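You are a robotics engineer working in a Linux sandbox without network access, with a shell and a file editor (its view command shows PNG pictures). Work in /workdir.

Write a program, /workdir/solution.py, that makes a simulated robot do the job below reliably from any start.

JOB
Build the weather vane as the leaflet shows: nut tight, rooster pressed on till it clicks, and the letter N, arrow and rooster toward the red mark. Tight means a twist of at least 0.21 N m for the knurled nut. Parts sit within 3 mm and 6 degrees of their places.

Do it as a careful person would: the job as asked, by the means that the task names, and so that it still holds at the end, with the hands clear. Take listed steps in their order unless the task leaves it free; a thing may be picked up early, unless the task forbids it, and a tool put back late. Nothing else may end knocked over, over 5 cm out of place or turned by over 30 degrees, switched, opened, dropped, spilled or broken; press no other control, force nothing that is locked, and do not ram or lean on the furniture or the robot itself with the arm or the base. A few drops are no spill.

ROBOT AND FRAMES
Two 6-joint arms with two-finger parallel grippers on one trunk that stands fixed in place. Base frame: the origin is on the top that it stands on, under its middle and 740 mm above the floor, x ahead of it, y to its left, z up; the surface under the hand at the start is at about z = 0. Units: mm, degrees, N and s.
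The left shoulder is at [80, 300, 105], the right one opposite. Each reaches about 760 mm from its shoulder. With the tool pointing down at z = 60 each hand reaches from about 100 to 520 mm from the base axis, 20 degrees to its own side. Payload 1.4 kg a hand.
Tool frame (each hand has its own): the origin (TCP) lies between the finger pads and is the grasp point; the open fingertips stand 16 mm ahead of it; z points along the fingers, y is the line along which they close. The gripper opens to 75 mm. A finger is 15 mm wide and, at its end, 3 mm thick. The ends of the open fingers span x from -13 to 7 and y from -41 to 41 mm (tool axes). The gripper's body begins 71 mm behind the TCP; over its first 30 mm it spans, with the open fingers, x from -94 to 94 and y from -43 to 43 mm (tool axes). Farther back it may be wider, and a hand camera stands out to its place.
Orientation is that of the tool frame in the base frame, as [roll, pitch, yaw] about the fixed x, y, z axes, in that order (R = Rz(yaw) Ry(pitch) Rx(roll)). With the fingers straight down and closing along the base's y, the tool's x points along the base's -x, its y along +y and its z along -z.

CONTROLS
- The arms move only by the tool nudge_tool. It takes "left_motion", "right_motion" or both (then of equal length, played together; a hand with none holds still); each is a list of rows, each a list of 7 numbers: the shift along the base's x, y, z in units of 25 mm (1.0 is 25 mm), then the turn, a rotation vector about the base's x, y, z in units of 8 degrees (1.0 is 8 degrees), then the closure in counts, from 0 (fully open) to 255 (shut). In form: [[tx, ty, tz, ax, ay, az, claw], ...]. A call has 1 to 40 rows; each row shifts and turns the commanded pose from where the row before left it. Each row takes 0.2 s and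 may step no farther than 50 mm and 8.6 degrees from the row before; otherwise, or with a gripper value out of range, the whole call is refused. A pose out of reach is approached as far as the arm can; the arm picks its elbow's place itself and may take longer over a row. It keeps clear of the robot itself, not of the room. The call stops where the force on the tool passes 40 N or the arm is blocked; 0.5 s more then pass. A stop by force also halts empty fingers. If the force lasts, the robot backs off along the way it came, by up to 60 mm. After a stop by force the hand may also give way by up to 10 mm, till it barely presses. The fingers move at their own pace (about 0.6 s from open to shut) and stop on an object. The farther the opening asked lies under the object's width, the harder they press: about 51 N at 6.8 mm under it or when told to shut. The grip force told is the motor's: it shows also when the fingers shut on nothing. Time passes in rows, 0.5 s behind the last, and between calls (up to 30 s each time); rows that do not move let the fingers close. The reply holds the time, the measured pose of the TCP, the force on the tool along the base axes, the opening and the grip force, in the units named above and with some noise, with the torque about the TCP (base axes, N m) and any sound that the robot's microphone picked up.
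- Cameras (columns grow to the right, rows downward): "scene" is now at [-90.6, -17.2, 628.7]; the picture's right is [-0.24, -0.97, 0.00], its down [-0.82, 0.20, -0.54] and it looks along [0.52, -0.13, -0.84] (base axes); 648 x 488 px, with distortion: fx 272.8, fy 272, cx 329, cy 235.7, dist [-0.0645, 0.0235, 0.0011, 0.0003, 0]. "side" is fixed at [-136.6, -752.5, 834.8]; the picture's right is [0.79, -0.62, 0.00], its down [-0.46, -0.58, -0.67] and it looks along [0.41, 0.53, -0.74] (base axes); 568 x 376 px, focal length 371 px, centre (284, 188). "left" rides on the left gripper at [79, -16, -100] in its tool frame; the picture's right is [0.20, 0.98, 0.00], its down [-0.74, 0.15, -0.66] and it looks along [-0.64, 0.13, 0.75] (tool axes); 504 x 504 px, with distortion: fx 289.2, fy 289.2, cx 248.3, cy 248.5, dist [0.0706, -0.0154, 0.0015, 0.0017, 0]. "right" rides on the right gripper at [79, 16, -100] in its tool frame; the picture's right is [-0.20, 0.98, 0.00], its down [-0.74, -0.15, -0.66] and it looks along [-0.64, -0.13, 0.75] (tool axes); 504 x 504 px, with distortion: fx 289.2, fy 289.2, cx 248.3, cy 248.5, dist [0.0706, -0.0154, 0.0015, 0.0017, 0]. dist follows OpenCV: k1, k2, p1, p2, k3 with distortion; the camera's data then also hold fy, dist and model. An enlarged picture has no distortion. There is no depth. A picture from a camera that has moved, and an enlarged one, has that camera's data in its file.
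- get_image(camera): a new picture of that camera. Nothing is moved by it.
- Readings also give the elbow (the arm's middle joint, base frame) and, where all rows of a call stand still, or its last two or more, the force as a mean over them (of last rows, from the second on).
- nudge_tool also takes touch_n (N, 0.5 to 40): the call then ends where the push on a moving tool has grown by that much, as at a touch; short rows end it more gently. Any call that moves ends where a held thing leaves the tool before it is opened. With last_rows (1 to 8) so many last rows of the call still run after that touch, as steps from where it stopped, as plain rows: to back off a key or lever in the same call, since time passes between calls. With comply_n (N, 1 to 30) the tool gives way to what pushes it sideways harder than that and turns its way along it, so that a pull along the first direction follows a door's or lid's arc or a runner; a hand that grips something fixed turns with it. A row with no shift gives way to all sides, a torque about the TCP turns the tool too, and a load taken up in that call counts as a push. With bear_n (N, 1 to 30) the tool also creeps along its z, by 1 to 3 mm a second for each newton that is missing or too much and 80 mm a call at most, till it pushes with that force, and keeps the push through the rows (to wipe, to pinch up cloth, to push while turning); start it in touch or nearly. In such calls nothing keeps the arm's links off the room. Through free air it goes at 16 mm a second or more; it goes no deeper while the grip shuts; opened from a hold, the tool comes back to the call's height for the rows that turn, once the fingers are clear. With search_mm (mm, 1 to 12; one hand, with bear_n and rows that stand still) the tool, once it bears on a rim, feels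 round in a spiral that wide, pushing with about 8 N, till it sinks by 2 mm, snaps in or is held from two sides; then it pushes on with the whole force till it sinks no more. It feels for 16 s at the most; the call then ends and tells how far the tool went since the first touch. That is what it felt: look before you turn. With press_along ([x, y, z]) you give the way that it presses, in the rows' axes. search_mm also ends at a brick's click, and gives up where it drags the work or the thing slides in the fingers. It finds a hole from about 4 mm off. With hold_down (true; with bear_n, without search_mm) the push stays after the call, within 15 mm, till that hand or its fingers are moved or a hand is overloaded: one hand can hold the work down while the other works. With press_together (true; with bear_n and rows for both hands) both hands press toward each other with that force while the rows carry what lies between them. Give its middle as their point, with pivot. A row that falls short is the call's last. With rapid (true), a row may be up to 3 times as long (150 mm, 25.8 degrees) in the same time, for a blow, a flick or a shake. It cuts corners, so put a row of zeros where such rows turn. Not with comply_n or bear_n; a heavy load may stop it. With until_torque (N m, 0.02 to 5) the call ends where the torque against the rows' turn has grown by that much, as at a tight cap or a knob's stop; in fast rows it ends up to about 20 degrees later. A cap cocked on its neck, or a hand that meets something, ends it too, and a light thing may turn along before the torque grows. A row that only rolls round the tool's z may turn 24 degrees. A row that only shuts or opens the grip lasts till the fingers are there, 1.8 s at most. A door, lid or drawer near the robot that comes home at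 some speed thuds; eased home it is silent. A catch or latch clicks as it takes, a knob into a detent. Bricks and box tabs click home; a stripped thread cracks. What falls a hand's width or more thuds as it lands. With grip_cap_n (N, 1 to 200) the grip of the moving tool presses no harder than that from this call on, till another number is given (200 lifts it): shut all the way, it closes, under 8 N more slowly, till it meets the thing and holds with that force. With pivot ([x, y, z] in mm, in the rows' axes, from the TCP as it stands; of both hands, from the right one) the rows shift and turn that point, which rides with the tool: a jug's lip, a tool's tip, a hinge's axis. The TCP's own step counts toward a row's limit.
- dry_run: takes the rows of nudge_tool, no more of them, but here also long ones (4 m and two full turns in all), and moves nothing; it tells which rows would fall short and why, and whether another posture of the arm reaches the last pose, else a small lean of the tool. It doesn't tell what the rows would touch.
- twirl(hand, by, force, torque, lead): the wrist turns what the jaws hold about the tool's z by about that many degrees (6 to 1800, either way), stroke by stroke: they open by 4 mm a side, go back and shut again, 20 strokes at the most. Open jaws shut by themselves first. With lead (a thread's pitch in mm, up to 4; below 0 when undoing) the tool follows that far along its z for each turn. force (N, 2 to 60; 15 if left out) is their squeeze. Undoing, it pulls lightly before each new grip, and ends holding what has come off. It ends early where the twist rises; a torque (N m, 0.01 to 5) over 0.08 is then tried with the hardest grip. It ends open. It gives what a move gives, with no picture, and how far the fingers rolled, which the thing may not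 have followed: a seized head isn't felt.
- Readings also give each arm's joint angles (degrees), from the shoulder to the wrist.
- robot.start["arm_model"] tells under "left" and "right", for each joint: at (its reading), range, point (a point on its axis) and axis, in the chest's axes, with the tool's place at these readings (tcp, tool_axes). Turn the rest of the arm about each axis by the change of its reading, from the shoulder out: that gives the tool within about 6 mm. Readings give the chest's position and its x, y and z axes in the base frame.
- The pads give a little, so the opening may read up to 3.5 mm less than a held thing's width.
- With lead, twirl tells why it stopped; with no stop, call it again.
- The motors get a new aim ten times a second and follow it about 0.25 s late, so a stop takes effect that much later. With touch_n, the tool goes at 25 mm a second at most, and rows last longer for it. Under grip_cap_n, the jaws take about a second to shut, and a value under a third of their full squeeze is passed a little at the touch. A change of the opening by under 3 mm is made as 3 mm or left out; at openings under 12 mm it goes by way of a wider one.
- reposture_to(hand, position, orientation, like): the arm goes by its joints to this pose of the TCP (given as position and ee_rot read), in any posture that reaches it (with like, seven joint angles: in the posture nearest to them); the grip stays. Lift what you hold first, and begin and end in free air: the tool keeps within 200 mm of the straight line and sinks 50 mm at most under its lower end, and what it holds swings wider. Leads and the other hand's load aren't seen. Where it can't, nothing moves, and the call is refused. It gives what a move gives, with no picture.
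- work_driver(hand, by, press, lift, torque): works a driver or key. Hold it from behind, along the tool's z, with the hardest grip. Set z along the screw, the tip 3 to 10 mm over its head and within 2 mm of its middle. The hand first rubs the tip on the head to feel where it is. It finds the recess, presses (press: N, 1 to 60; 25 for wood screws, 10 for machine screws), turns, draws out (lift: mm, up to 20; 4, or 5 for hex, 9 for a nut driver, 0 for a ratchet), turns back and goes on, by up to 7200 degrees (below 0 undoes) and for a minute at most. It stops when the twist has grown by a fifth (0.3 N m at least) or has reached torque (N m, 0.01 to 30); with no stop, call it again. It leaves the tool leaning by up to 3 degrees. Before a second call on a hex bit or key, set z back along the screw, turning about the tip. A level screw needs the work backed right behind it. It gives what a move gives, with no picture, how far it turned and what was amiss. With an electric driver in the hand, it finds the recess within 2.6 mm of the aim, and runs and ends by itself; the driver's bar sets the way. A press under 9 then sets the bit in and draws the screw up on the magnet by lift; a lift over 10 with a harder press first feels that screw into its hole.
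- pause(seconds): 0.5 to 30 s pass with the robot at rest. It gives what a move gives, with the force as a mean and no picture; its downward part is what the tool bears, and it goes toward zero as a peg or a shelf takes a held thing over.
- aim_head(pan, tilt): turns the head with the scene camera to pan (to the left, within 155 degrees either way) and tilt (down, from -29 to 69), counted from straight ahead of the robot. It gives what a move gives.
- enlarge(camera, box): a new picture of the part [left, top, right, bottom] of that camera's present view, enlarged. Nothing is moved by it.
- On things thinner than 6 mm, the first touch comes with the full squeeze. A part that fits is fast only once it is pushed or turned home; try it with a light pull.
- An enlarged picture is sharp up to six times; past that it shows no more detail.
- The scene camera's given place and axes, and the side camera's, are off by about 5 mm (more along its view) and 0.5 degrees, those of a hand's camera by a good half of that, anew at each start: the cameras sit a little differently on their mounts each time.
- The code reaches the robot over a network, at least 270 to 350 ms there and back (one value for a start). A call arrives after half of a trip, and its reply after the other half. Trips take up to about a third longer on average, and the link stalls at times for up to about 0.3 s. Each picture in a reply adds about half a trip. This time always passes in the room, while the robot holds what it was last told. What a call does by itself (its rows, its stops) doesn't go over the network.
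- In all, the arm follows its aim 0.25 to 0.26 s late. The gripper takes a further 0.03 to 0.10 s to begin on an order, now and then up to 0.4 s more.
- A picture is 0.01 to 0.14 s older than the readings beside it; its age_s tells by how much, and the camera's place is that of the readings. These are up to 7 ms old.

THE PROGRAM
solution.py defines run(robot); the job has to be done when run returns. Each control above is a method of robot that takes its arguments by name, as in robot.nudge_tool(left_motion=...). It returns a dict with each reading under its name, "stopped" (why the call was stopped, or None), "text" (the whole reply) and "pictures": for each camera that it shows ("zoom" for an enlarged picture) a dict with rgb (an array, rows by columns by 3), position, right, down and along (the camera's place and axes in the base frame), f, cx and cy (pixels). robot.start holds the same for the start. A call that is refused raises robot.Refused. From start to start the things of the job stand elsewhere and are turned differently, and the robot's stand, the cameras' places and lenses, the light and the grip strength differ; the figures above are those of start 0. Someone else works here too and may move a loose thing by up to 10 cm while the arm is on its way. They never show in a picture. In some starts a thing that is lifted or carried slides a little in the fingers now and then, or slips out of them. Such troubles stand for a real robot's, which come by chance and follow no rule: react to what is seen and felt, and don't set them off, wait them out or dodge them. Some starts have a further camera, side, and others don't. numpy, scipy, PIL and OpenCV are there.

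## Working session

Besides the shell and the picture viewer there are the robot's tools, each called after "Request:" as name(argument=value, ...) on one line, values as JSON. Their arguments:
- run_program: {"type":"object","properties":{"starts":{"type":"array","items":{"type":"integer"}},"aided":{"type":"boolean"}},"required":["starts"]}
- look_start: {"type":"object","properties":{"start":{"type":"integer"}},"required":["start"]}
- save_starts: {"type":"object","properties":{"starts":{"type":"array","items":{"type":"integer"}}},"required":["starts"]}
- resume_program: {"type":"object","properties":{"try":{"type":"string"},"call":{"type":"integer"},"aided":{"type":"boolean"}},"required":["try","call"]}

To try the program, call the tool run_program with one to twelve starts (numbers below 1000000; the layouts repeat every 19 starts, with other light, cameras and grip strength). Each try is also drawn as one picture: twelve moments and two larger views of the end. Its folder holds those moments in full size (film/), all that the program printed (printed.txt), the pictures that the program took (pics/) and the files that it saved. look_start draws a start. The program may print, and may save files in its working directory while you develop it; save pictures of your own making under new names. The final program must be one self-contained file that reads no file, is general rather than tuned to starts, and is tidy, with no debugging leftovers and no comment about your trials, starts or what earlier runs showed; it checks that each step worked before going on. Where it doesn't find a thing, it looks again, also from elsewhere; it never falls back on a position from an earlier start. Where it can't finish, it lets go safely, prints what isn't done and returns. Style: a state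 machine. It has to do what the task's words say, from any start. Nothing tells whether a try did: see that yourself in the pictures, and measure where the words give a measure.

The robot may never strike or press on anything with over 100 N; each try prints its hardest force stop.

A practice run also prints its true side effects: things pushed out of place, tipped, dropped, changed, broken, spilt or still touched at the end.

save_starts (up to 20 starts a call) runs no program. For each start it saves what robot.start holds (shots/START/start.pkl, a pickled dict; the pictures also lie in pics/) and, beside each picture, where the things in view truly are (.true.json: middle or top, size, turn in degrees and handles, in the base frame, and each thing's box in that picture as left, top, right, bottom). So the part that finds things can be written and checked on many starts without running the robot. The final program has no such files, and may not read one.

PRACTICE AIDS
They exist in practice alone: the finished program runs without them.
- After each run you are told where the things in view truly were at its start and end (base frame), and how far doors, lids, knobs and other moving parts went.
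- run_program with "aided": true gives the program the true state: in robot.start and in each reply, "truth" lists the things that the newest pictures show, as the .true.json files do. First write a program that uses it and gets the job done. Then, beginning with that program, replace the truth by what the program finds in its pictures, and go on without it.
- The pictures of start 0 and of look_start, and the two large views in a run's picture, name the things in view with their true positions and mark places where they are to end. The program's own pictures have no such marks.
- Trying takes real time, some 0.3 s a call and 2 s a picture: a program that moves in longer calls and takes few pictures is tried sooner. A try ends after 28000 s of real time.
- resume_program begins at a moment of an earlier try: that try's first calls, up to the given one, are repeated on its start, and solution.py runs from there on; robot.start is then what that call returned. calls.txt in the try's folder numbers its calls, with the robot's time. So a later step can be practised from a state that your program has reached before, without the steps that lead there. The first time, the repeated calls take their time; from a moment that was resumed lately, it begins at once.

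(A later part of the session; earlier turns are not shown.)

```bash
cd /workdir && cat src/s70_job.py && cat src/s40_plan.py
```

```text
# ---------------------------------------------------------------- the job

DITHER = np.array([(0, 0), (0, 0), (1.5, 0), (-1.5, 0), (0, 1.5), (0, -1.5)])
MOST_TRIES = 14  # for one step of the leaflet; then the part is put away


class Job:
    """The state machine: each state does one step, checks it, and returns the next state."""

    def __init__(self, robot):
        self.rig, self.todo = Rig(robot), list(PARTS.values())
        self.home = self.survey  # where to go on after a setback
        self.tries, self.shunned, self.hitches = 0, [], 0
        self.leg = self.origin = self.cameras = self.spot = None
        for name, slot in SLOTS.items():
            self.rig.things[name].put(self.rig.things["holder"], slot, IN_SLOT, PARTS[name].entry)

    def run(self, state):
        while state:
            try:
                state = state()
            except (Trouble, self.rig.robot.Refused) as trouble:
                print(f"{state.__name__}: {trouble}")
                self.tries += 1
                state = None if state in (self.give_up, self.finish) else self.recover

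    @property
    def part(self):
        return self.todo[0]

    @property
    def thing(self):
        return self.rig.things[self.part.name]

    def goal(self):
        """The part's place; the arrow may go on at any heading."""
        part = self.part
        turns = {turn: abs(wrap(turn)) / 180 for turn in ANY_TURN} if part.name == "arrow" else dict.fromkeys(part.same, 0)
        return Berth(self.rig.things[part.host], part.seat, part.entry, turns, True)

    def way(self):
        return Way(self.rig, self.part, self.shunned)

    def seated(self):
        if self.thing.parent is not self.rig.things[self.part.host]:
            return False
        if self.part.name == "rooster":
            return self.rig.clicked
        off = inverse(self.part.seat) @ self.thing.relative()
        return norm(off[:2, 3]) < 3 and lean(off) < 6 and off[2, 3] < (6 if self.part.name == "nut" else 3)

    def wake(self):
        for arm in self.rig.arms.values():
            yaw = bearing_of(arm.read[:3, 3] - SHOULDER[arm.hand])
            raised = tool_pose((*arm.read[:2, 3] - 20 * rz(yaw)[:2, 0], 270), yaw, 35)
            self.rig.glide(arm, shift(z=20) @ arm.pose(), raised)
        return self.survey

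    def survey(self):
        search(self.rig, [self.rig.things[name] for name in PATTERNS])
        calibrate(self.rig)
        self.home = self.choose
        return self.choose

    def choose(self):
        """Decides what the part at hand needs next."""
        if self.tries > MOST_TRIES:
            return self.give_up
        if not self.thing.known():
            return self.find
        if self.seated():
            return {"nut": self.tighten, "rooster": self.point}.get(self.part.name, self.next_step)
        self.tries += 1
        if self.part.name == "rooster" and not isinstance(self.thing.parent, Arm):
            return self.offer_arrow
        return self.pick

    def find(self):
        """Looks for a lost part in the berths near where it was lost, and then all over the table."""
        rig, thing, holder = self.rig, self.thing, self.rig.things["holder"]
        leg = self.leg or Leg()
        cameras = [rig.cameras[leg.arm.hand]] if leg.arm else []
        berths = [(berth, turn) for berth, turn in ((leg.berth, leg.turn), (self.origin, 0))
                  if berth and berth.host and norm((berth.pose()[:3, 3] - self.spot)[:2]) < 30]
        if thing.parent is holder:
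            holder.lost, holder.hint = True, 1
            search(rig, [holder], cameras)
        for berth, turn in berths:
            berth.receive(thing, turn)
            if confirm(rig, thing, []):
                return self.choose
        hunt(rig, self.part, self.spot, cameras)
        return self.choose

    def offer_arrow(self):
        """Turns the arrow to where the rooster can best be brought to it."""
        arrow, least, best = self.rig.things["arrow"], np.inf, 0
        anchor, way = arrow.anchor, self.way()
        for turn in sorted(range(-180, 180, 15), key=abs):
            arrow.anchor, effort = anchor @ spin(turn), (turn != 0) * 0.5 + abs(turn) / 200
            if (cost := way.first_leg(self.goal(), least - effort).cost + effort) < least:
                least, best = cost, turn
        arrow.anchor = anchor
        swing(self.rig, heading_on_base(self.rig, arrow) + best, 3.5)
        return self.pick

    def pick(self):
        rig, thing = self.rig, self.thing
        self.spot, in_hand = thing.pose()[:3, 3], isinstance(thing.parent, Arm)
        self.origin = None if in_hand else Berth(thing.parent, thing.relative(), thing.entry, {0: 0})
        if not (leg := self.way().next_leg(self.goal())):
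            if thing.parent is None:
                return self.shove
            thing.lost = not in_hand
            raise Trouble(f"no hand can bring the {thing.name} to its place")
        self.leg = leg
        if not in_hand:
            park(rig, rig.other(leg.arm))
        reach_for(rig, thing, self.leg)
        take(rig, thing, self.leg)
        self.hitches = 0
        return self.carry

    def shove(self):
        """Pushes a part that no hand can take toward open ground, and looks for it there."""
        rig = self.rig
        if not (plan := plan_shove(rig, self.thing)):
            self.thing.forget()
            raise Trouble(f"no hand can get at the {self.part.name}")
        self.leg, push = plan
        arm = self.leg.arm
        park(rig, rig.other(arm))
        reach_for(rig, self.thing, self.leg)
        self.spot = self.thing.points().mean(0) + push
        self.thing.forget()
        rig.glide(arm, shift(*push) @ arm.pose(), mm=5, touch_n=20)
        rig.glide(arm, arm.pose() @ STANDOFF, mm=10)
        return self.choose

    def carry(self):
        """Takes the part over its berth or, where this hold does not serve for that, over a resting place."""
        rig, arm = self.rig, self.leg.arm
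        wanted = [self.leg.berth] if self.hitches < 2 and self.tries <= MOST_TRIES else []
        berths = itertools.chain(wanted, resting_places(rig, self.part), lying_places(rig, self.part))
        if self.hitches > 4 or not look_at_load(rig, arm) or not self.hitches and at_fingertips(self.leg):
            return self.put_down
        if not (leg := plan_placing(rig, self.leg, berths)):
            return self.put_down
        self.leg = leg
        park(rig, rig.other(arm))
        rig.travel(arm, goal_of(self.leg, self.leg.berth.entry + HOVER))
        if self.leg.berth.aloft:
            return self.choose
        self.cameras = watch(rig, self.leg) if self.leg.berth.host else [rig.cameras[arm.hand]]
        return self.insert if self.leg.berth.host else self.set_down

    def put_down(self):
        """A part that hangs askew, or that this hold takes nowhere, is put down where it is, to be taken anew."""
        self.shunned.append(self.leg)
        self.spot = self.thing.pose()[:3, 3]
        put_down(self.rig, self.leg.arm)
        return self.choose

    def set_down(self):
        look_at_load(self.rig, self.leg.arm)
        self.rig.settle(self.leg.arm, goal_of(self.leg, 6))
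        lower(self.rig, self.leg)
        return self.release

    def insert(self):
        """Lines the part up and lowers it until it is seen to have gone in."""
        rig, leg, berth = self.rig, self.leg, self.leg.berth
        rig.clicked = False
        for aside in near_side(leg) + DITHER:
            line_up(rig, leg, self.cameras, berth.entry + 4, aside)
            lower(rig, leg, aside)
            inspect(rig, leg, self.cameras)
            if rig.clicked or norm(offset(leg)[:2]) < 5 and offset(leg)[2] < berth.deep_enough(leg.hold):
                return self.click if berth.final and self.part.name == "rooster" else self.release
            rig.relax(leg.arm)
            lift_clear(rig, leg.arm, berth, 7)
        raise Trouble(f"the {self.part.name} does not go in")

    def click(self):
        press(self.rig, self.leg.arm)
        if not self.rig.clicked:
            raise Trouble("the rooster did not click")
        return self.release

    def release(self):
        self.spot = self.thing.pose()[:3, 3]
        let_go(self.rig, self.leg)
        return self.check

    def check(self):
        if not confirm(self.rig, self.thing, self.cameras):
            self.thing.forget()
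            raise Trouble(f"the {self.thing.name} is not where it was put")
        return self.choose

    def tighten(self):
        tighten(self.rig)
        return self.next_step

    def point(self):
        """Turns the arrow to the red mark, and makes sure that it stays there when the hands have left."""
        arrow = self.thing.parent
        self.thing.put(arrow, self.part.seat, np.full(6, 0.4), self.part.entry)
        swing(self.rig, 0, 1.8)
        self.finish()
        if not confirm(self.rig, arrow, []) or abs(heading_on_base(self.rig, arrow)) > 3.2:
            raise Trouble("the arrow does not point to the red mark")
        return self.next_step

    def next_step(self):
        self.todo.pop(0)
        self.tries, self.shunned, self.leg = 0, [], None
        return self.choose if self.todo else self.finish

    def finish(self):
        for arm in self.rig.arms.values():
            park(self.rig, arm)

    def recover(self):
        """Gets the arms out of any push, and goes on with what they still hold."""
        if self.tries > MOST_TRIES + 4:
            return self.give_up
        for arm in self.rig.arms.values():
            if arm.load and not arm.holding():
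                self.spot = arm.load.pose()[:3, 3]
                arm.load.forget()
                arm.load = None
            self.rig.relax(arm)
        if not self.leg:
            return self.home
        self.shunned.append(self.leg)
        self.hitches += 1
        if not self.leg.arm.load:
            return self.home
        if self.rig.clicked and self.part.name == "rooster":
            return self.release
        for berth in filter(None, (self.origin, self.leg.berth)):
            lift_clear(self.rig, self.leg.arm, berth)
        return self.carry

    def give_up(self):
        print("Not done:", ", ".join(part.name for part in self.todo))
        for arm in self.rig.arms.values():
            if arm.load:
                put_down(self.rig, arm)
        return self.finish


def run(robot):
    job = Job(robot)
    job.run(job.wake)
# ---------------------------------------------------------------- clearance and paths

def _rod(a, b, radius, count):
    return [(*p, radius) for p in np.linspace(a, b, count)]


def _finger_balls():
    """Balls (x, y beyond the pad, z, radius) that fill one finger."""
    balls = []
    for z, near, far, thick in ((13, 5.5, -8, 4), (6, 6.5, -13, 5), (-2, 7.5, -18, 7), (-11, 8, -24, 10), (-22, 9, -32, 14),
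                                (-35, 10, -42, 19), (-48, 10, -58, 24), (-60, 10, -94, 24)):
        r = thick / 2
        balls += _rod((near - r, r, z), (far + r, r, z), r, int(np.ceil((near - far) / max(thick * 0.8, 5))))
    return np.array(balls)


FINGER_BALLS = _finger_balls()
BODY_BALLS = np.array([(x, y, -84, 15) for x in np.linspace(-80, -8, 5) for y in np.linspace(-30, 30, 4)]
                      + _rod((-44, 0, -115), (-44, 0, -170), 33, 4) + [(-85, 0, -110, 20)]
                      + _rod((-89, -36, -76), (-89, 36, -76), 7, 7))
ARM_BALLS = (np.array(_rod((0, 0, 60), (0, 0, 264), 44, 6)),
             np.array(_rod((-45, 0, 30), (-60, 0, 245), 40, 7)),
             np.array([(0, 0, -30, 38), (45, 0, -74, 36), (70, 0, -74, 30)]))


@functools.lru_cache
def hand_balls(hand, gap):
    camera = np.array([79, 16 * SIDE[hand], -101])
    fingers = [(FINGER_BALLS + (0, gap / 2, 0, 0)) * (1, side, 1, 1) for side in (1, -1)]
    return np.vstack(fingers + [BODY_BALLS, _rod((-5, 0, -135), camera, 7, 9), [(*camera, 18)]])


def place_balls(at, rot, balls):
    """Balls given in a frame (or in many frames at once) in the outer frame."""
    centres = balls[:, :3] @ np.swapaxes(rot, -1, -2) + at[..., None, :]
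    return np.concatenate([centres, np.broadcast_to(balls[:, 3:], centres.shape[:-1] + (1,))], -1)


def gaps(these, those):
    """The distances between two sets of balls."""
    a, b = these[..., :3], those[..., :3]
    squares = dot(a, a)[..., None] + dot(b, b)[..., None, :] - 2 * a @ np.swapaxes(b, -1, -2)
    return np.sqrt(np.maximum(squares, 0)) - these[..., 3:] - those[..., None, :, 3]


def as_balls(points, radius):
    return np.c_[points, np.full(len(points), radius)]


# the robot's fixed parts, with the distance that it keeps from them by itself
STAND = [post(146, 0, 33), post(80, 0, 600, -10), block(120, 120, 540, 720, -90)] + [
    solid for x, y, _ in SHOULDER.values()
    for solid in (post(134, 0, 155, x + 5, y), block(104, 225, 0, 52, x, y))]


COARSE_HAND = np.array([(-44, 0, -85, 72), (-44, 0, -150, 40), (-15, 0, -25, 58), (70, 0, -104, 32), (25, 0, -120, 22)])


class Space:
    """The room as one arm meets it, with what its hand holds; the other arm may take any of the given postures.

    The other hand is given a wide berth, unless its fingers' gap is told.
    """

    def __init__(self, hand, gap, solids, postures=(), load=np.zeros((0, 4)), floor=0, other_gap=None):
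        self.hand, self.gap, self.load, self.floor, self.solids = hand, gap, load, floor, list(solids) + STAND
        other = HANDS[hand == "right"]
        bodies = [balls + (0, 0, 0, 10) for balls in (*ARM_BALLS, COARSE_HAND)]
        if other_gap is not None:
            bodies[-1] = hand_balls(other, round(other_gap)) + (0, 0, 0, 3)
        self.other = np.vstack([np.zeros((0, 4))] + [
            place_balls(*link, balls) for joints in postures for link, balls in zip(links(other, joints), bodies)])

    def clearance(self, joints, gap=None, tips=1, floor=None):
        """The least distance to anything, for each set of joint angles; that of the fingertips counts tips times."""
        hand = np.vstack([hand_balls(self.hand, self.gap if gap is None else gap), self.load])
        upper, fore, wrist, tool = (place_balls(*link, balls) for link, balls in
                                    zip(links(self.hand, np.atleast_2d(joints)), (*ARM_BALLS, hand)))
        balls = np.concatenate([upper[:, 2:], fore, wrist, tool], 1)
        centres, radii = balls[..., :3], balls[..., 3]
        least = centres[..., 2] - radii - (self.floor if floor is None else floor)
        low, high = centres.min((0, 1)), centres.max((0, 1))
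        for solid in self.solids:
            if solid.near(low, high):
                least = np.minimum(least, solid.distance(centres) - radii)
        least[:, -len(hand):] *= np.where(hand[:, 2] > -15, tips, 1)
        least = least.min(1)
        for mine, theirs in ((balls, self.other[None]), (tool, upper)):
            if theirs.shape[1]:
                least = np.minimum(least, gaps(mine, theirs).min((1, 2)))
        return least

    def way_out(self, tool, then):
        """Where the tool best goes in a straight line to get out of a tight spot and have room in the space that follows."""
        best, most = tool, -np.inf
        for direction in (-tool[:3, 2], unit(UP - tool[:3, 2]), UP, unit(UP + tool[:3, 0]), -tool[:3, 2] * (1, 1, 0)):
            poses = np.array([shift(*direction * mm) @ tool for mm in range(0, 140, 7)])
            way = backward(self.hand, poses)
            clear, room = self.clearance(way, floor=0), joint_room(self.hand, way)
            usable = np.cumprod((clear > min(clear[0] - 1.5, 8)) & (room > min(room[0] - 0.5, 2)))
            clear = np.where(usable, np.minimum(np.minimum(clear, then.clearance(way)), 26), -np.inf)
            if clear.max() > most + 2:
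                best, most = poses[clear.argmax()], clear.max()
            if most == 26:
                break
        return best

    def route(self, start, goal, margin):
        """Joint-space waypoints that keep the margin, except near an end that lies closer; None if there are none."""
        ends = np.minimum(self.clearance([start, goal]) - 1, margin)
        room = min(joint_room(self.hand, np.array([start, goal])).min() - 0.5, 5)

        def free(a, b):
            way = np.linspace(a, b, int(np.abs(b - a).max() / 2) + 2)
            need = np.minimum(*(end + 0.5 * np.abs(way - q).max(1) for end, q in zip(ends, (start, goal))))
            need = np.minimum(need, margin)
            return joint_room(self.hand, way).min() > room and all(
                (self.clearance(way[k::4]) >= need[k::4]).all() for k in (2, 0, 1, 3) if len(way) > k)

        if free(start, goal):
            return [goal]
        random = np.random.default_rng(0)
        vias = start + (goal - start) * random.uniform(0.1, 0.9, (500, 1))
        vias += random.normal(size=(500, 6)) * random.uniform(3, 35, (500, 1))
        vias = vias[joint_room(self.hand, vias) > 6]
        costs = norm(vias - start) + norm(vias - goal) + links(self.hand, vias)[3][0][:, 2] / 4
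        for via in vias[np.argsort(costs)][:250]:
            if self.clearance(via)[0] > margin and free(start, via) and free(via, goal):
                return [via, goal]
        low = np.maximum(LIMITS[self.hand][:, 0] + 6, np.minimum(start, goal) - 50)
        high = np.minimum(LIMITS[self.hand][:, 1] - 6, np.maximum(start, goal) + 50)
        trees = [[start]], [[goal]]
        for turn in range(1200):
            mine, theirs = trees[turn % 2], trees[1 - turn % 2]
            aim = random.uniform(low, high)
            branch = min(mine, key=lambda way: norm(way[-1] - aim))
            new = branch[-1] + (aim - branch[-1]) * min(1, random.uniform(6, 45) / norm(aim - branch[-1]))
            if not free(branch[-1], new):
                continue
            mine.append(branch + [new])
            meeting = min(theirs, key=lambda way: norm(way[-1] - new))
            if free(new, meeting[-1]):
                way = (mine[-1] + meeting[::-1])[::1 if turn % 2 == 0 else -1]
                short = [0]
                while short[-1] < len(way) - 1:
                    short.append(next(k for k in range(len(way) - 1, short[-1], -1)
                                      if k == short[-1] + 1 or free(way[short[-1]], way[k])))
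                return [way[k] for k in short[1:]]
        return None
```

```bash
cd /workdir && cat runs/043_start116/printed.txt | tail -30; sed -n 570,640p runs/043_start116/calls.txt | cut -c1-260
```

```text
shove: the left arm stopped: at the end of its reach
shove: the left arm stopped: at the end of its reach
shove: the left arm stopped: at the end of its reach
shove: the left arm stopped: at the end of its reach
shove: the left arm stopped: at the end of its reach
shove: the left arm stopped: at the end of its reach
shove: the left arm stopped: at the end of its reach
Not done: arrow, rooster
finish: the left arm stopped: at the end of its reach
570 1202.8 s nudge_tool
571 1204.1 s nudge_tool
572 1205.5 s aim_head
573 1205.8 s enlarge
574 1207.0 s enlarge
575 1209.1 s nudge_tool
576 1210.2 s nudge_tool
577 1211.9 s nudge_tool
578 1213.3 s nudge_tool
579 1214.6 s nudge_tool
580 1216.0 s aim_head
581 1216.5 s enlarge
582 1217.7 s enlarge
583 1220.6 s nudge_tool
584 1234.5 s nudge_tool
585 1238.6 s nudge_tool
586 1241.9 s nudge_tool
587 1244.1 s nudge_tool
588 1247.8 s nudge_tool
589 1248.2 s enlarge
590 1252.3 s nudge_tool
591 1254.2 s nudge_tool
592 1256.1 s nudge_tool
593 1258.2 s nudge_tool
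594 1260.7 s nudge_tool
595 1261.2 s get_image
596 1264.3 s nudge_tool
597 1267.8 s nudge_tool
598 1268.1 s get_image
599 1270.4 s nudge_tool
600 1270.8 s enlarge
601 1274.2 s nudge_tool
602 1274.6 s enlarge
603 1290.7 s nudge_tool
604 1291.0 s enlarge
605 1312.7 s enlarge
606 1325.7 s nudge_tool
607 1328.4 s nudge_tool
608 1329.5 s nudge_tool
609 1330.5 s nudge_tool
610 1339.6 s nudge_tool
611 1340.8 s nudge_tool
612 1342.0 s nudge_tool
613 1351.0 s nudge_tool
614 1352.1 s nudge_tool
615 1353.2 s nudge_tool
616 1364.7 s nudge_tool
617 1365.7 s nudge_tool
618 1366.8 s nudge_tool
619 1374.6 s nudge_tool
620 1375.7 s nudge_tool
621 1376.8 s nudge_tool
622 1386.4 s nudge_tool
623 1387.5 s nudge_tool
624 1388.5 s nudge_tool
625 1397.3 s nudge_tool
626 1398.4 s nudge_tool
627 1399.5 s nudge_tool
628 1401.3 s nudge_tool
```

```bash
cd /workdir && cat src/s55_grips.py
```

```text
# ---------------------------------------------------------------- the leaflet's steps and how each part can be held

ANY_TURN = range(0, 360, 15)
QUARTERS = (0, 90, 180, 270)
MAST_TIP = 176
SIDEWAYS = (82, 90, 104, 118, 132, -48, -62, -76, -90, -104)  # tilts for parts that lie on their side
STANDOFF = shift(z=-50)
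HOVER = 12  # how far over its berth a part is brought
DETOUR, HAND_OVER = 2, 3  # the costs of setting a part down on its way, and of passing it from hand to hand


class Hold:
    """A grip on a part: the tool's pose in the part's frame, the part's width there, and how unwelcome the grip is.

    Only a firm hold will do for putting the part in its final place.
    """
    further = 0  # how far the fingertips are sent on before they shut, to be sure that they are down on the ground

    def __init__(self, name, tool, width, spare, cost, firm):
        self.name, self.tool, self.width, self.cost, self.firm = name, tool, width, cost, firm
        self.opening = min(width + spare, 75)

    def tightness(self):
        """The cost of how near the open hand comes to the part itself; it is infinite where they would touch."""
        points = as_balls(carry(inverse(self.tool), SHAPES[self.name].hull(4)), 0)
        hand, body = (gaps(balls, points).min() for balls in (hand_balls("right", self.opening), BODY_BALLS))
        return max(1 - body / 22, 0) ** 2 if hand > 1.5 and body > 7 else np.inf

    @functools.lru_cache(None)
    def shortfall(self, height):
        """How far above its seat, at this height on the mast, the hand has to stop before its palm meets the tip."""
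        balls = place_balls(self.tool[:3, 3] + height * UP, self.tool[:3, :3], BODY_BALLS)
        rises = np.arange(0, 200, 2)
        apart = SHAPES["mast"].solids[-1].distance(balls[:, :3] + rises[:, None, None] * UP) - balls[:, 3]
        return rises[np.argmax(apart.min(1) > 4)]


def holds(name, centres, yaws, tilts, aheads, width, spare=24, best=35, cost=0.0, firm=True, slant=0):
    """A family of holds; the first centre, the first depth and the best tilt are the most welcome."""
    return [Hold(name, pose(ry(slant), centre) @ tool_pose((0, 0, 0), yaw, tilt) @ shift(z=-ahead), width, spare,
                 cost + 0.1 * k + 0.15 * n + abs(abs(tilt) - best) / 80, firm)
            for k, centre in enumerate(centres) for yaw in yaws for tilt in tilts for n, ahead in enumerate(aheads)]


def heights(*zs, x=0.0):
    return [(x, 0, z) for z in zs]


def all_round(thickness, face, *spans):
    """Families of holds from any side for a flat part that has fallen: by its faces at a point, or across a span.

    A span is a middle (x, z), a width and its slant from level; the fingertips stay just clear of what the part lies on.
    """
    yield [face], (0, 180), range(-165, 181, 15), (4, 12, 20), thickness, 14, 30, 2, False
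    for (x, z, width, slant), tilt in itertools.product(spans, range(-165, 181, 15)):
        cosine, sine = np.abs(rz(tilt)[:2, 0])
        aheads = [15 + (clear - thickness / 2 + 6 * cosine) / sine for clear in (1.4, 2.6)] if sine > 0.7 else [10]
        yield [(x, 0, z)], (90, 270), [tilt], aheads, width, 12, 90, 2, True, slant


def end_to_end(height, ahead):
    """Families of holds on the two ends of a round part that lies on its side."""
    return [(heights(height / 2), [90], [0], [ahead], height, 18, 0, 3, False, 90)]


def resting(shape, rot):
    """A shape's pose when it lies on the table like this, with its middle over the origin."""
    points = shape.hull(2) @ rot.T
    return pose(rot, -np.r_[(points.min(0) + points.max(0))[:2] / 2, points[:, 2].min()])


class Part:
    """A step of the leaflet: the part goes to its seat on the host, which it first meets at the entry height above it.

    It looks the same at the given turns, and after a fall it lies tipped by one of the given angles. In its slot on the
    holder it has so much play that the fingers may meet it at one of the skews, and turn it as they shut.
    The awkward holds are kept for when it has fallen.
    """

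    def __init__(self, name, host, seat, entry, same, tipped, *families, awkward=(), skews=()):
        self.name, self.host, self.seat, self.entry, self.same, self.skews = name, host, seat, entry, same, skews
        self.holds, self.awkward = ([hold for family in some for hold in holds(name, *family)] for some in (families, awkward))
        for hold in self.awkward:
            hold.further = 4
        self.rests = [resting(SHAPES[name], rx(angle)) for angle in tipped]
        self.size = max(norm(carry(rest, SHAPES[name].hull())[:, :2]).max() for rest in self.rests)
        self.colour = int(SHAPES[name].sharp[0, 12])
        ends = [np.eye(4)] + [pose(rx(180), SHAPES[name].hull()[:, 2].max() * UP)] * SHAPES[name].round
        self.symmetries = np.array([end @ spin(turn) for end in ends for turn in same])


def on_mast(name, height, same, tipped, *families, awkward=()):
    return Part(name, "mast", shift(z=height), MAST_TIP - height, same, tipped, *families, awkward=awkward)


def on_cross(name, bearing, turn, edges, same=(0,)):
    """A letter is held by its faces or by its edges, which lie at these two places along it."""
    return Part(name, "cross", spin(bearing) @ shift(85.2, 0, 18) @ spin(turn - bearing), 13, same, (90, -90),
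                (heights(22, 16), (0, 180), range(-20, 72, 4), (4, 9), 6, 24, 30),
                (heights(17, x=np.mean(edges)), (90, 270), range(-20, 72, 4), (6, 10), np.ptp(edges), 15, 33, 0.3),
                awkward=all_round(6.2, (0, 0, 22), (0, 4, 29.8, 0), (0, -8.5, 10, 0), (np.mean(edges), 36, np.ptp(edges), 0),
                                  (14.5, 21.3, 42.3, 90), (-14.5, 21.3, 42.3, 90)))


TILTS = [*range(-30, 76, 4), *SIDEWAYS]
PARTS = {part.name: part for part in (
    Part("mast", "base", shift(z=55.5), 32, QUARTERS, [93.7],
         (heights(60, 45, 75, 90, 105), [0], range(24, 92, 4), (0, 10), 12, 28, 62),
         awkward=[(heights(50, 80, 110), [0], (*SIDEWAYS[1:], -118), (10, 13), 12, 18, 62, 1)]),
    on_mast("sleeve", 5, ANY_TURN, (0, 90), (heights(16), [0], TILTS, [5], 28), awkward=end_to_end(25, 8)),
    on_mast("large ball", 30, ANY_TURN, (0, 35, 55, 72, 90), (heights(25), [0], TILTS, [3], 56), awkward=end_to_end(50.2, 0)),
    on_mast("cross", 80, QUARTERS, (0, 180), (heights(18), [0], TILTS, [11], 24.8),
            ([(45, 0, 4), (64, 0, 4)], (0, 180), (0, 20, 40, 140, 160, 180, 200), [11], 7.7, 24, 20, 1, False)),
    on_cross("S", 180, 0, (-14.9, 15)), on_cross("N", 0, 0, (-15, 15)),
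    on_cross("W", 90, 90, (-20.2, 20.2), (0, 180)), on_cross("E", 270, 90, (-13.2, 14.8)),
    on_mast("small ball", 104, ANY_TURN, (0, 48, 70, 90), (heights(16), [0], TILTS, [5], 40), awkward=end_to_end(31.8, 2)),
    on_mast("nut", 142, ANY_TURN, (0, 90), (heights(9), [0], TILTS, [12], 30.7, 24, 30), awkward=end_to_end(14, 8)),
    on_mast("arrow", 150, (0,), (0, 90, -90), (heights(39), (90, 270), TILTS, [9], 21.8, 24, 40),
            (heights(22), (0, 180), TILTS, [6], 21.7, 24, 30, 0.3),
            ([(55, 0, 24), (-48, 0, 24)], (0, 180), range(-30, 50, 10), [6], 7.6, 24, 20, 1, False),
            awkward=all_round(7.6, (70, 0, 24), (40, 24, 7.6, 90), (-35, 24, 7.6, 90), (85, 24, 7.6, 90), (-95, 24, 37.8, 90))),
    Part("rooster", "arrow", shift(z=46), 12, (0,), (90, -90),
         (heights(40, 33, 47, 27), (0, 180), range(22, 80, 2), (4, 9, 14), 8, 24, 50),
         ([(23, 0, 70), (-27, 0, 72)], (0, 180), range(-20, 70, 10), [8], 8, 24, 30, 1, False),
         awkward=all_round(7.9, (0, 0, 40), (22.1, 64, 19.5, 12), (0, 39, 32, 90), (0, -7, 14, 0), (0, 3, 25.9, 0)),
         skews=(-8, -4, 4, 8)))}


# ---------------------------------------------------------------- choosing arm, hold and way

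class Berth:
    """Where a part can be put: a seat on a host (None is the table), met at the entry height, with its turns' costs.

    A part that is not to stand upright there has a rest. At a berth that is aloft, the other hand takes it over.
    """

    def __init__(self, host, seat, entry, turns, final=False, rest=np.eye(4), aloft=False):
        self.host, self.seat, self.entry, self.turns = host, seat, entry, turns
        self.final, self.rest, self.aloft = final, rest, aloft

    def pose(self):
        return self.host.pose() @ self.seat if self.host else self.seat

    def place(self, turn=0):
        """The pose of a part that has been put here."""
        return self.pose() @ spin(turn) @ self.rest

    def threaded(self):
        return self.host is not None and self.host.name == "mast"

    def mouth(self):
        """The height over the seat at which the host ends."""
        return self.entry if self.threaded() else 0

    def shortfall(self, hold):
        return hold.shortfall(self.seat[2, 3]) if self.threaded() else 0

    def deep_enough(self, hold):
        """The height over the seat from which a part that is let go finds the rest of its way."""
        if self.threaded():
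            return max(self.shortfall(hold) + 8, min(self.entry - 24, 45) * SHAPES[hold.name].round)
        return 0.5 * self.entry

    def receive(self, thing, turn):
        """The thing has been put here; a turn that makes no difference to it is left out."""
        seat = self.seat if self.host and turn in PARTS[thing.name].same else self.seat @ spin(turn)
        thing.put(self.host, seat @ self.rest, (0.5, 0.5, 0.7, 1.2, 1.2, 2.5) if self.host else ON_TABLE, self.entry)


class End:
    """One end of a carry for one arm: for each hold, the ways (lists of tool poses) by which that end can be served."""

    def __init__(self, arm, space, holds, turns, ways, costs, spare=None, least=3.5):
        self.space, self.holds, self.turns, self.spare, self.least, self.known = space, holds, list(turns), spare, least, {}
        self.joints, room = backward(arm.hand, ways), arm.room(ways).min(-1)
        twisted = np.square(self.joints[..., 4:] / 100).sum(-1).max(-1)
        self.costs = np.where(room > least, costs + 2 * np.maximum(1 - room / 18, 0) ** 2 + 0.5 * twisted, np.inf)
        self.bounds = self.costs.min(1)

    def best(self, k):
        """The least cost for a hold, now with clearance, and the turn that has it."""
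        if k not in self.known:
            hold, best = self.holds[k], (np.inf, None)
            for n in np.argsort(self.costs[k]):
                if self.costs[k, n] < best[0] - 0.05 and self.costs[k, n] + hold.tightness < best[0] - 0.05:
                    gap = hold.opening if self.spare is None else min(hold.width + self.spare, 75)
                    clear = self.space.clearance(self.joints[k, n], gap, 4).min()
                    cost = self.costs[k, n] + hold.tightness + 2 * max(1 - clear / 20, 0) ** 2
                    if clear > self.least and cost < best[0]:
                        best = cost, self.turns[n]
            self.known[k] = best
        return self.known[k]

    def varied(self, count=None):
        """The best among so many first holds as (cost, hold, turn), without those that are much like a better one."""
        kept = []
        for cost, k in sorted((self.best(k)[0] + hold.cost, k) for k, hold in enumerate(self.holds[:count])):
            if cost < np.inf and all(norm(difference(self.holds[k].tool, other.tool)) > 14 for _, other, _ in kept):
                kept.append((cost, self.holds[k], self.best(k)[1]))
        return kept


def approach(grips):
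    return [grips @ STANDOFF, grips @ shift(z=-22), grips]


def pick_end(arm, space, part, holds, where, entry, costs):
    """The turns of this end are sides: a frame in which the part looks the same, and a skew."""
    sides = list(itertools.product(part.symmetries, (0, *part.skews) if entry > 0 else [0]))
    frames = np.array([where @ symmetry @ spin(skew) for symmetry, skew in sides])
    grips = frames @ np.array([hold.tool for hold in holds])[:, None]
    ways = np.stack([*approach(grips), shift(z=entry + 10) @ grips], 2)
    return End(arm, space, holds, sides, ways, np.add(costs, [abs(skew) / 6 for _, skew in sides]))


def place_end(arm, space, holds, berth, least=3.5):
    goals = about(berth.pose(), berth.turns, berth.rest @ np.array([hold.tool for hold in holds])[:, None])
    shortfalls = np.array([[berth.shortfall(hold)] for hold in holds])
    low, high = goals.copy(), shift(z=berth.entry + 10) @ goals
    low[..., 2, 3] += shortfalls
    ways = np.stack([high, (low + high) / 2, low, low @ shift(z=-35)], 2)
    unfit = np.array([[np.inf if berth.final and not hold.firm else 0] for hold in holds])
    return End(arm, space, holds, berth.turns, ways, shortfalls / 25 + unfit + list(berth.turns.values()), 12, least)


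class Leg:
    """One carry: which arm takes the part, with which hold, from which side, to which berth and at which turn there."""

    def __init__(self, cost=np.inf, arm=None, hold=None, side=None, berth=None, turn=0):
        self.cost, self.arm, self.hold, self.side, self.berth, self.turn = cost, arm, hold, side, berth, turn


def price(leg):
    return leg.cost


def best_leg(picks, places, berth, limit=np.inf):
    """The cheapest carry between two ends, each given for both arms; its cost is infinite if none is under the limit."""
    best = Leg()
    options = [(pick.bounds[k] + places[arm].bounds[k] + hold.cost, arm.hand, k, arm, hold)
               for arm, pick in picks.items() for k, hold in enumerate(pick.holds)]
    for bound, _, k, arm, hold in sorted(options):
        if bound >= min(best.cost, limit):
            break
        first, side = picks[arm].best(k)
        if first + places[arm].bounds[k] + hold.cost < min(best.cost, limit):
            second, turn = places[arm].best(k)
            if first + second + hold.cost < min(best.cost, limit):
                best = Leg(first + second + hold.cost, arm, hold, side, berth, turn)
    return best


def table_places(rig, thing, rest):
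    """Clear places for a part with this rest on the table, the best first."""
    solids, points = rig.solids(thing) + STAND, carry(rest, thing.shape.hull(15))
    same = PARTS[thing.name].same if lean(rest) < 1 else (0,)
    found = []
    for spot, turn in itertools.product(grid(range(220, 580, 50), range(-500, 501, 50), 0), range(0, 360 // len(same), 30)):
        seat = pose(rz(turn), spot)
        if (clear := min(solid.distance(carry(seat, points)).min() for solid in solids)) > 25:
            cost = norm(spot - rig.things["base"].pose()[:3, 3] / 2 - (150, 0, 0)) / 8 - min(clear, 70)
            found.append((cost, Berth(None, seat, 0, dict.fromkeys(same, 0), rest=rest)))
    return [berth for _, berth in sorted(found, key=lambda entry: entry[0])[:80]]


def resting_places(rig, part):
    """Berths at which a part can be stood up, to be taken again in another way."""
    holder = rig.things["holder"]
    if part.name in LETTER_OUTLINES:
        return [Berth(holder, SLOTS["mast"] @ spin(turn), 13, {0: 0}) for turn in ANY_TURN]
    if part.name in SLOTS:
        return [Berth(holder, SLOTS[part.name], part.entry, {turn: 0}) for turn in (0, 180)]
    return table_places(rig, rig.things[part.name], np.eye(4))


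def lying_places(rig, part):
    for rest in part.rests:
        if abs(lean(rest) - 90) < 5:
            yield from table_places(rig, rig.things[part.name], rest)


@functools.lru_cache
def meeting_poses(hand):
    """Poses at which a hand may hold a part out to the other hand."""
    options = grid((190, 260, 330, 400), (-110, -40, 30), (150, 220, 290), (20, 50, 80, 110), (15, 40, 65), (0, -45, 45, -90, 90))
    return np.array([tool_pose((x, y * SIDE[hand], z), yaw * SIDE[hand], tilt) @ spin(roll)
                     for x, y, z, yaw, tilt, roll in options])


def meeting(giver, taker, given, taken, solids):
    """The cost and the part's pose of the best place where the two hands can hold it like this at the same time."""
    tools = meeting_poses(giver.hand)
    places = tools @ inverse(given.tool)
    grips = np.stack(approach(places @ taken.tool), 1)
    room = np.minimum(giver.room(tools), taker.room(grips).min(1))
    costs = np.where(room > 8, 2 * np.maximum(1 - room / 35, 0) ** 2 + 0.3 * (1 - places[:, 2, 2]), np.inf)
    load = as_balls(carry(inverse(given.tool), SHAPES[given.name].hull(10)), 3)
    space = Space(giver.hand, given.opening, solids, load=load, floor=LOW_THINGS)
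    for k in np.argsort(costs)[:min(np.isfinite(costs).sum(), 120)]:
        joints = backward(giver.hand, np.array(approach(tools[k])))
        if space.clearance(joints).min() > 25:
            other = Space(taker.hand, taken.opening, solids, joints[2:], other_gap=given.width)
            if other.clearance(backward(taker.hand, grips[k])).min() > 9:
                return costs[k], places[k]
    return np.inf, None


def hands_apart(given, taken):
    """The distance between two hands that hold the same part, the second one with its fingers open."""
    first, second = (place_balls(hold.tool[:3, 3], hold.tool[:3, :3], hand_balls("right", gap))
                     for hold, gap in ((given, given.width), (taken, taken.opening)))
    return gaps(first, second).min()


def best_hand_over(rig, picks, places, solids, limit=np.inf):
    """The cheapest carry to a place in the air from which the other hand brings the part to the second end."""
    best = Leg()
    for giver, pick in picks.items():
        taker, usual = rig.other(giver), len(PARTS[pick.holds[0].name].holds)
        pairs = [(first + second + HAND_OVER, given, side, taken) for (first, given, side), (second, taken, _)
                 in itertools.product(pick.varied(), places[taker].varied(usual)) if hands_apart(given, taken) > 13]
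        for cost, given, side, taken in sorted(pairs, key=lambda pair: pair[0])[:40]:
            more, where = meeting(giver, taker, given, taken, solids) if cost + 0.5 < limit else (np.inf, None)
            if cost + more < limit:
                berth = Berth(None, shift(*where[:3, 3] - HOVER * UP), 0, {0: 0}, rest=pose(where[:3, :3]), aloft=True)
                best, limit = Leg(cost + more, giver, given, side, berth), cost + more
    return best


class Way:
    """Plans how a part gets from where it is to a berth; holds like those of the shunned legs are avoided."""

    def __init__(self, rig, part, shunned):
        self.rig, self.part, self.shunned, thing = rig, part, shunned, rig.things[part.name]
        fallen = thing.parent is None and (lean(thing.pose()) > 10 or part.name in SLOTS)
        self.holds = part.holds + part.awkward if fallen else part.holds
        if isinstance(giver := thing.parent, Arm):
            taker = rig.other(giver)
            beside = Space(taker.hand, 75, self.solids(), [giver.true_joints()], other_gap=giver.gap)
            self.source = self.picks(self.holds, thing.pose(), -10, {taker: beside})
        else:
            self.source = self.picks(self.holds, thing.pose(), thing.entry, self.spaces())

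    def solids(self):
        return self.rig.solids(self.rig.things[self.part.name])

    def spaces(self):
        return {arm: Space(arm.hand, 75, self.solids()) for arm in self.rig.arms.values()}

    def picks(self, holds, where, entry, spaces):
        def dislike(arm, hold):
            return 2 * sum(leg.arm is arm and norm(difference(leg.hold.tool, hold.tool)) < 14 for leg in self.shunned)

        return {arm: pick_end(arm, space, self.part, holds, where, entry, [[dislike(arm, hold)] for hold in holds])
                for arm, space in spaces.items()}

    def places(self, berth):
        return {arm: place_end(arm, space, self.holds, berth) for arm, space in self.spaces().items()}

    def first_leg(self, goal, limit=np.inf):
        """A carry straight to the goal or, where that is much easier, to a rest or the other hand; it costs the whole way."""
        target = self.places(goal)
        best, least = best_leg(self.source, target, goal, limit), min(end.bounds.min() for end in target.values())
        if least == np.inf:
            return best
        for berth in resting_places(self.rig, self.part):
            if (spare := min(best.cost - 0.1, limit) - DETOUR) < least + 0.5:
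                break
            if (first := best_leg(self.source, self.places(berth), berth, spare - least)).arm:
                onward = self.picks(self.part.holds, berth.place(), berth.entry, self.spaces())
                first.cost += DETOUR + best_leg(onward, target, goal, spare - first.cost).cost
                best = min(best, first, key=price)
        if min(best.cost, limit) > least + HAND_OVER + 1.5:
            best = min(best, best_hand_over(self.rig, self.source, target, self.solids(), min(best.cost, limit)), key=price)
        return best

    def legs(self, goal):
        """The first leg to the goal; then those by which the part is at least stood up, or laid in the open."""
        yield self.first_leg(goal)
        if not any(end.varied() for end in self.source.values()):
            return
        berths = resting_places(self.rig, self.part)
        yield from (best_leg(self.source, self.places(berth), berth) for berth in berths)
        for berth in berths[:12:3] + berths[1:2]:
            yield best_hand_over(self.rig, self.source, self.places(berth), self.solids())
        yield from (best_leg(self.source, self.places(berth), berth) for berth in lying_places(self.rig, self.part))

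    def next_leg(self, goal):
        return next((leg for leg in self.legs(goal) if leg.arm), None)


def openness(solids, spots):
    """How wide a cone over each of these spots is free for a hand; 1 is open ground."""
    rises = np.array([25, 55, 100, 140])
    return np.min([solid.distance(spots[:, None] + rises[:, None] * UP) / rises for solid in solids], (0, 2)).clip(max=1)


def shoves(rig, thing):
    """Pushes that take a part toward open ground, drawn at random: cost, the tool's first pose, its gap, and the shift."""
    points, solids = carry(thing.pose(), thing.shape.hull(3)), rig.solids(thing) + STAND
    middle, lengths = np.r_[points.mean(0)[:2], 0], np.arange(0, 121, 10)
    for frame in (pose(rz(bearing), middle) for bearing in range(0, 360, 10)):
        shifts, local = lengths[:, None] * frame[:3, 0], carry(inverse(frame), points)
        clear = np.min([solid.distance(points + shifts[:, None] + 2 * UP) for solid in solids], (0, 2))
        spots = middle + shifts + points[:, 2].min() * UP
        gains = openness(solids, spots) + lengths / 1500 - shoulder_distance(spots).clip(450) / 500
        useful = np.flatnonzero(np.cumprod(clear > min(clear[0] - 1, 0)) * (gains > gains[0] + 0.04))
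        lane = local[np.abs(local[:, 1]) < 9]
        rear = lane[lane[:, 0] < lane[:, 0].min() + 8].min(0) * (1, 0, 1)
        for k in rig.random.choice(useful, 500) if len(useful) else ():
            yaw, sway = rig.random.uniform(0, 360), rig.random.normal(size=3) * (18, 18, 0)
            tool, gap = pose(from_rotvec(sway)) @ tool_pose((0, 0, 0), yaw), 16 if abs(wrap(yaw, 180)) < 25 else 0
            tips = carry(tool, grid((-8, 5.5), (-gap / 2 - 3, gap / 2 + 3), 15.5))
            at = rear + (-6, 0, rig.random.uniform(1.5, 3.5)) - (tips[:, 0].max(), tips[:, 1].mean(), tips[:, 2].min())
            yield norm(sway) / 300 - gap / 100 + gains[0] - gains[k], frame @ shift(*at) @ tool, gap, shifts[k]


def plan_shove(rig, thing):
    """A leg that puts the fingertips behind a part, and the shift by which they push it, if there is any."""
    spaces = {arm: Space(arm.hand, 75, rig.solids(thing)) for arm in rig.arms.values()}
    for (_, tool, gap, push), arm in itertools.product(sorted(shoves(rig, thing), key=lambda shove: shove[0]), spaces):
        way = np.array(approach(tool) + [shift(*push * share) @ tool for share in (0.25, 0.5, 0.75, 1)])
        if arm.room(way).min() > 5 and spaces[arm].clearance(backward(arm.hand, way), gap, 4).min() > 4:
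            hold = Hold(thing.name, inverse(thing.pose()) @ tool, gap, 0, 0, False)
            if hold.tightness < np.inf:
                return Leg(0, arm, hold, (np.eye(4), 0)), push


def plan_placing(rig, leg, berths):
    """The leg once more, for the hold as it has turned out, to the first of the berths that is in reach, if any is."""
    arm, hold = leg.arm, copy.copy(leg.hold)
    hold.tool = inverse(arm.load.relative())
    space = Space(arm.hand, 75, rig.solids(arm.load))
    for berth in berths:
        cost, turn = place_end(arm, space, [hold], berth, -1).best(0)
        if turn is not None:
            return Leg(cost, arm, hold, None, berth, turn)
```

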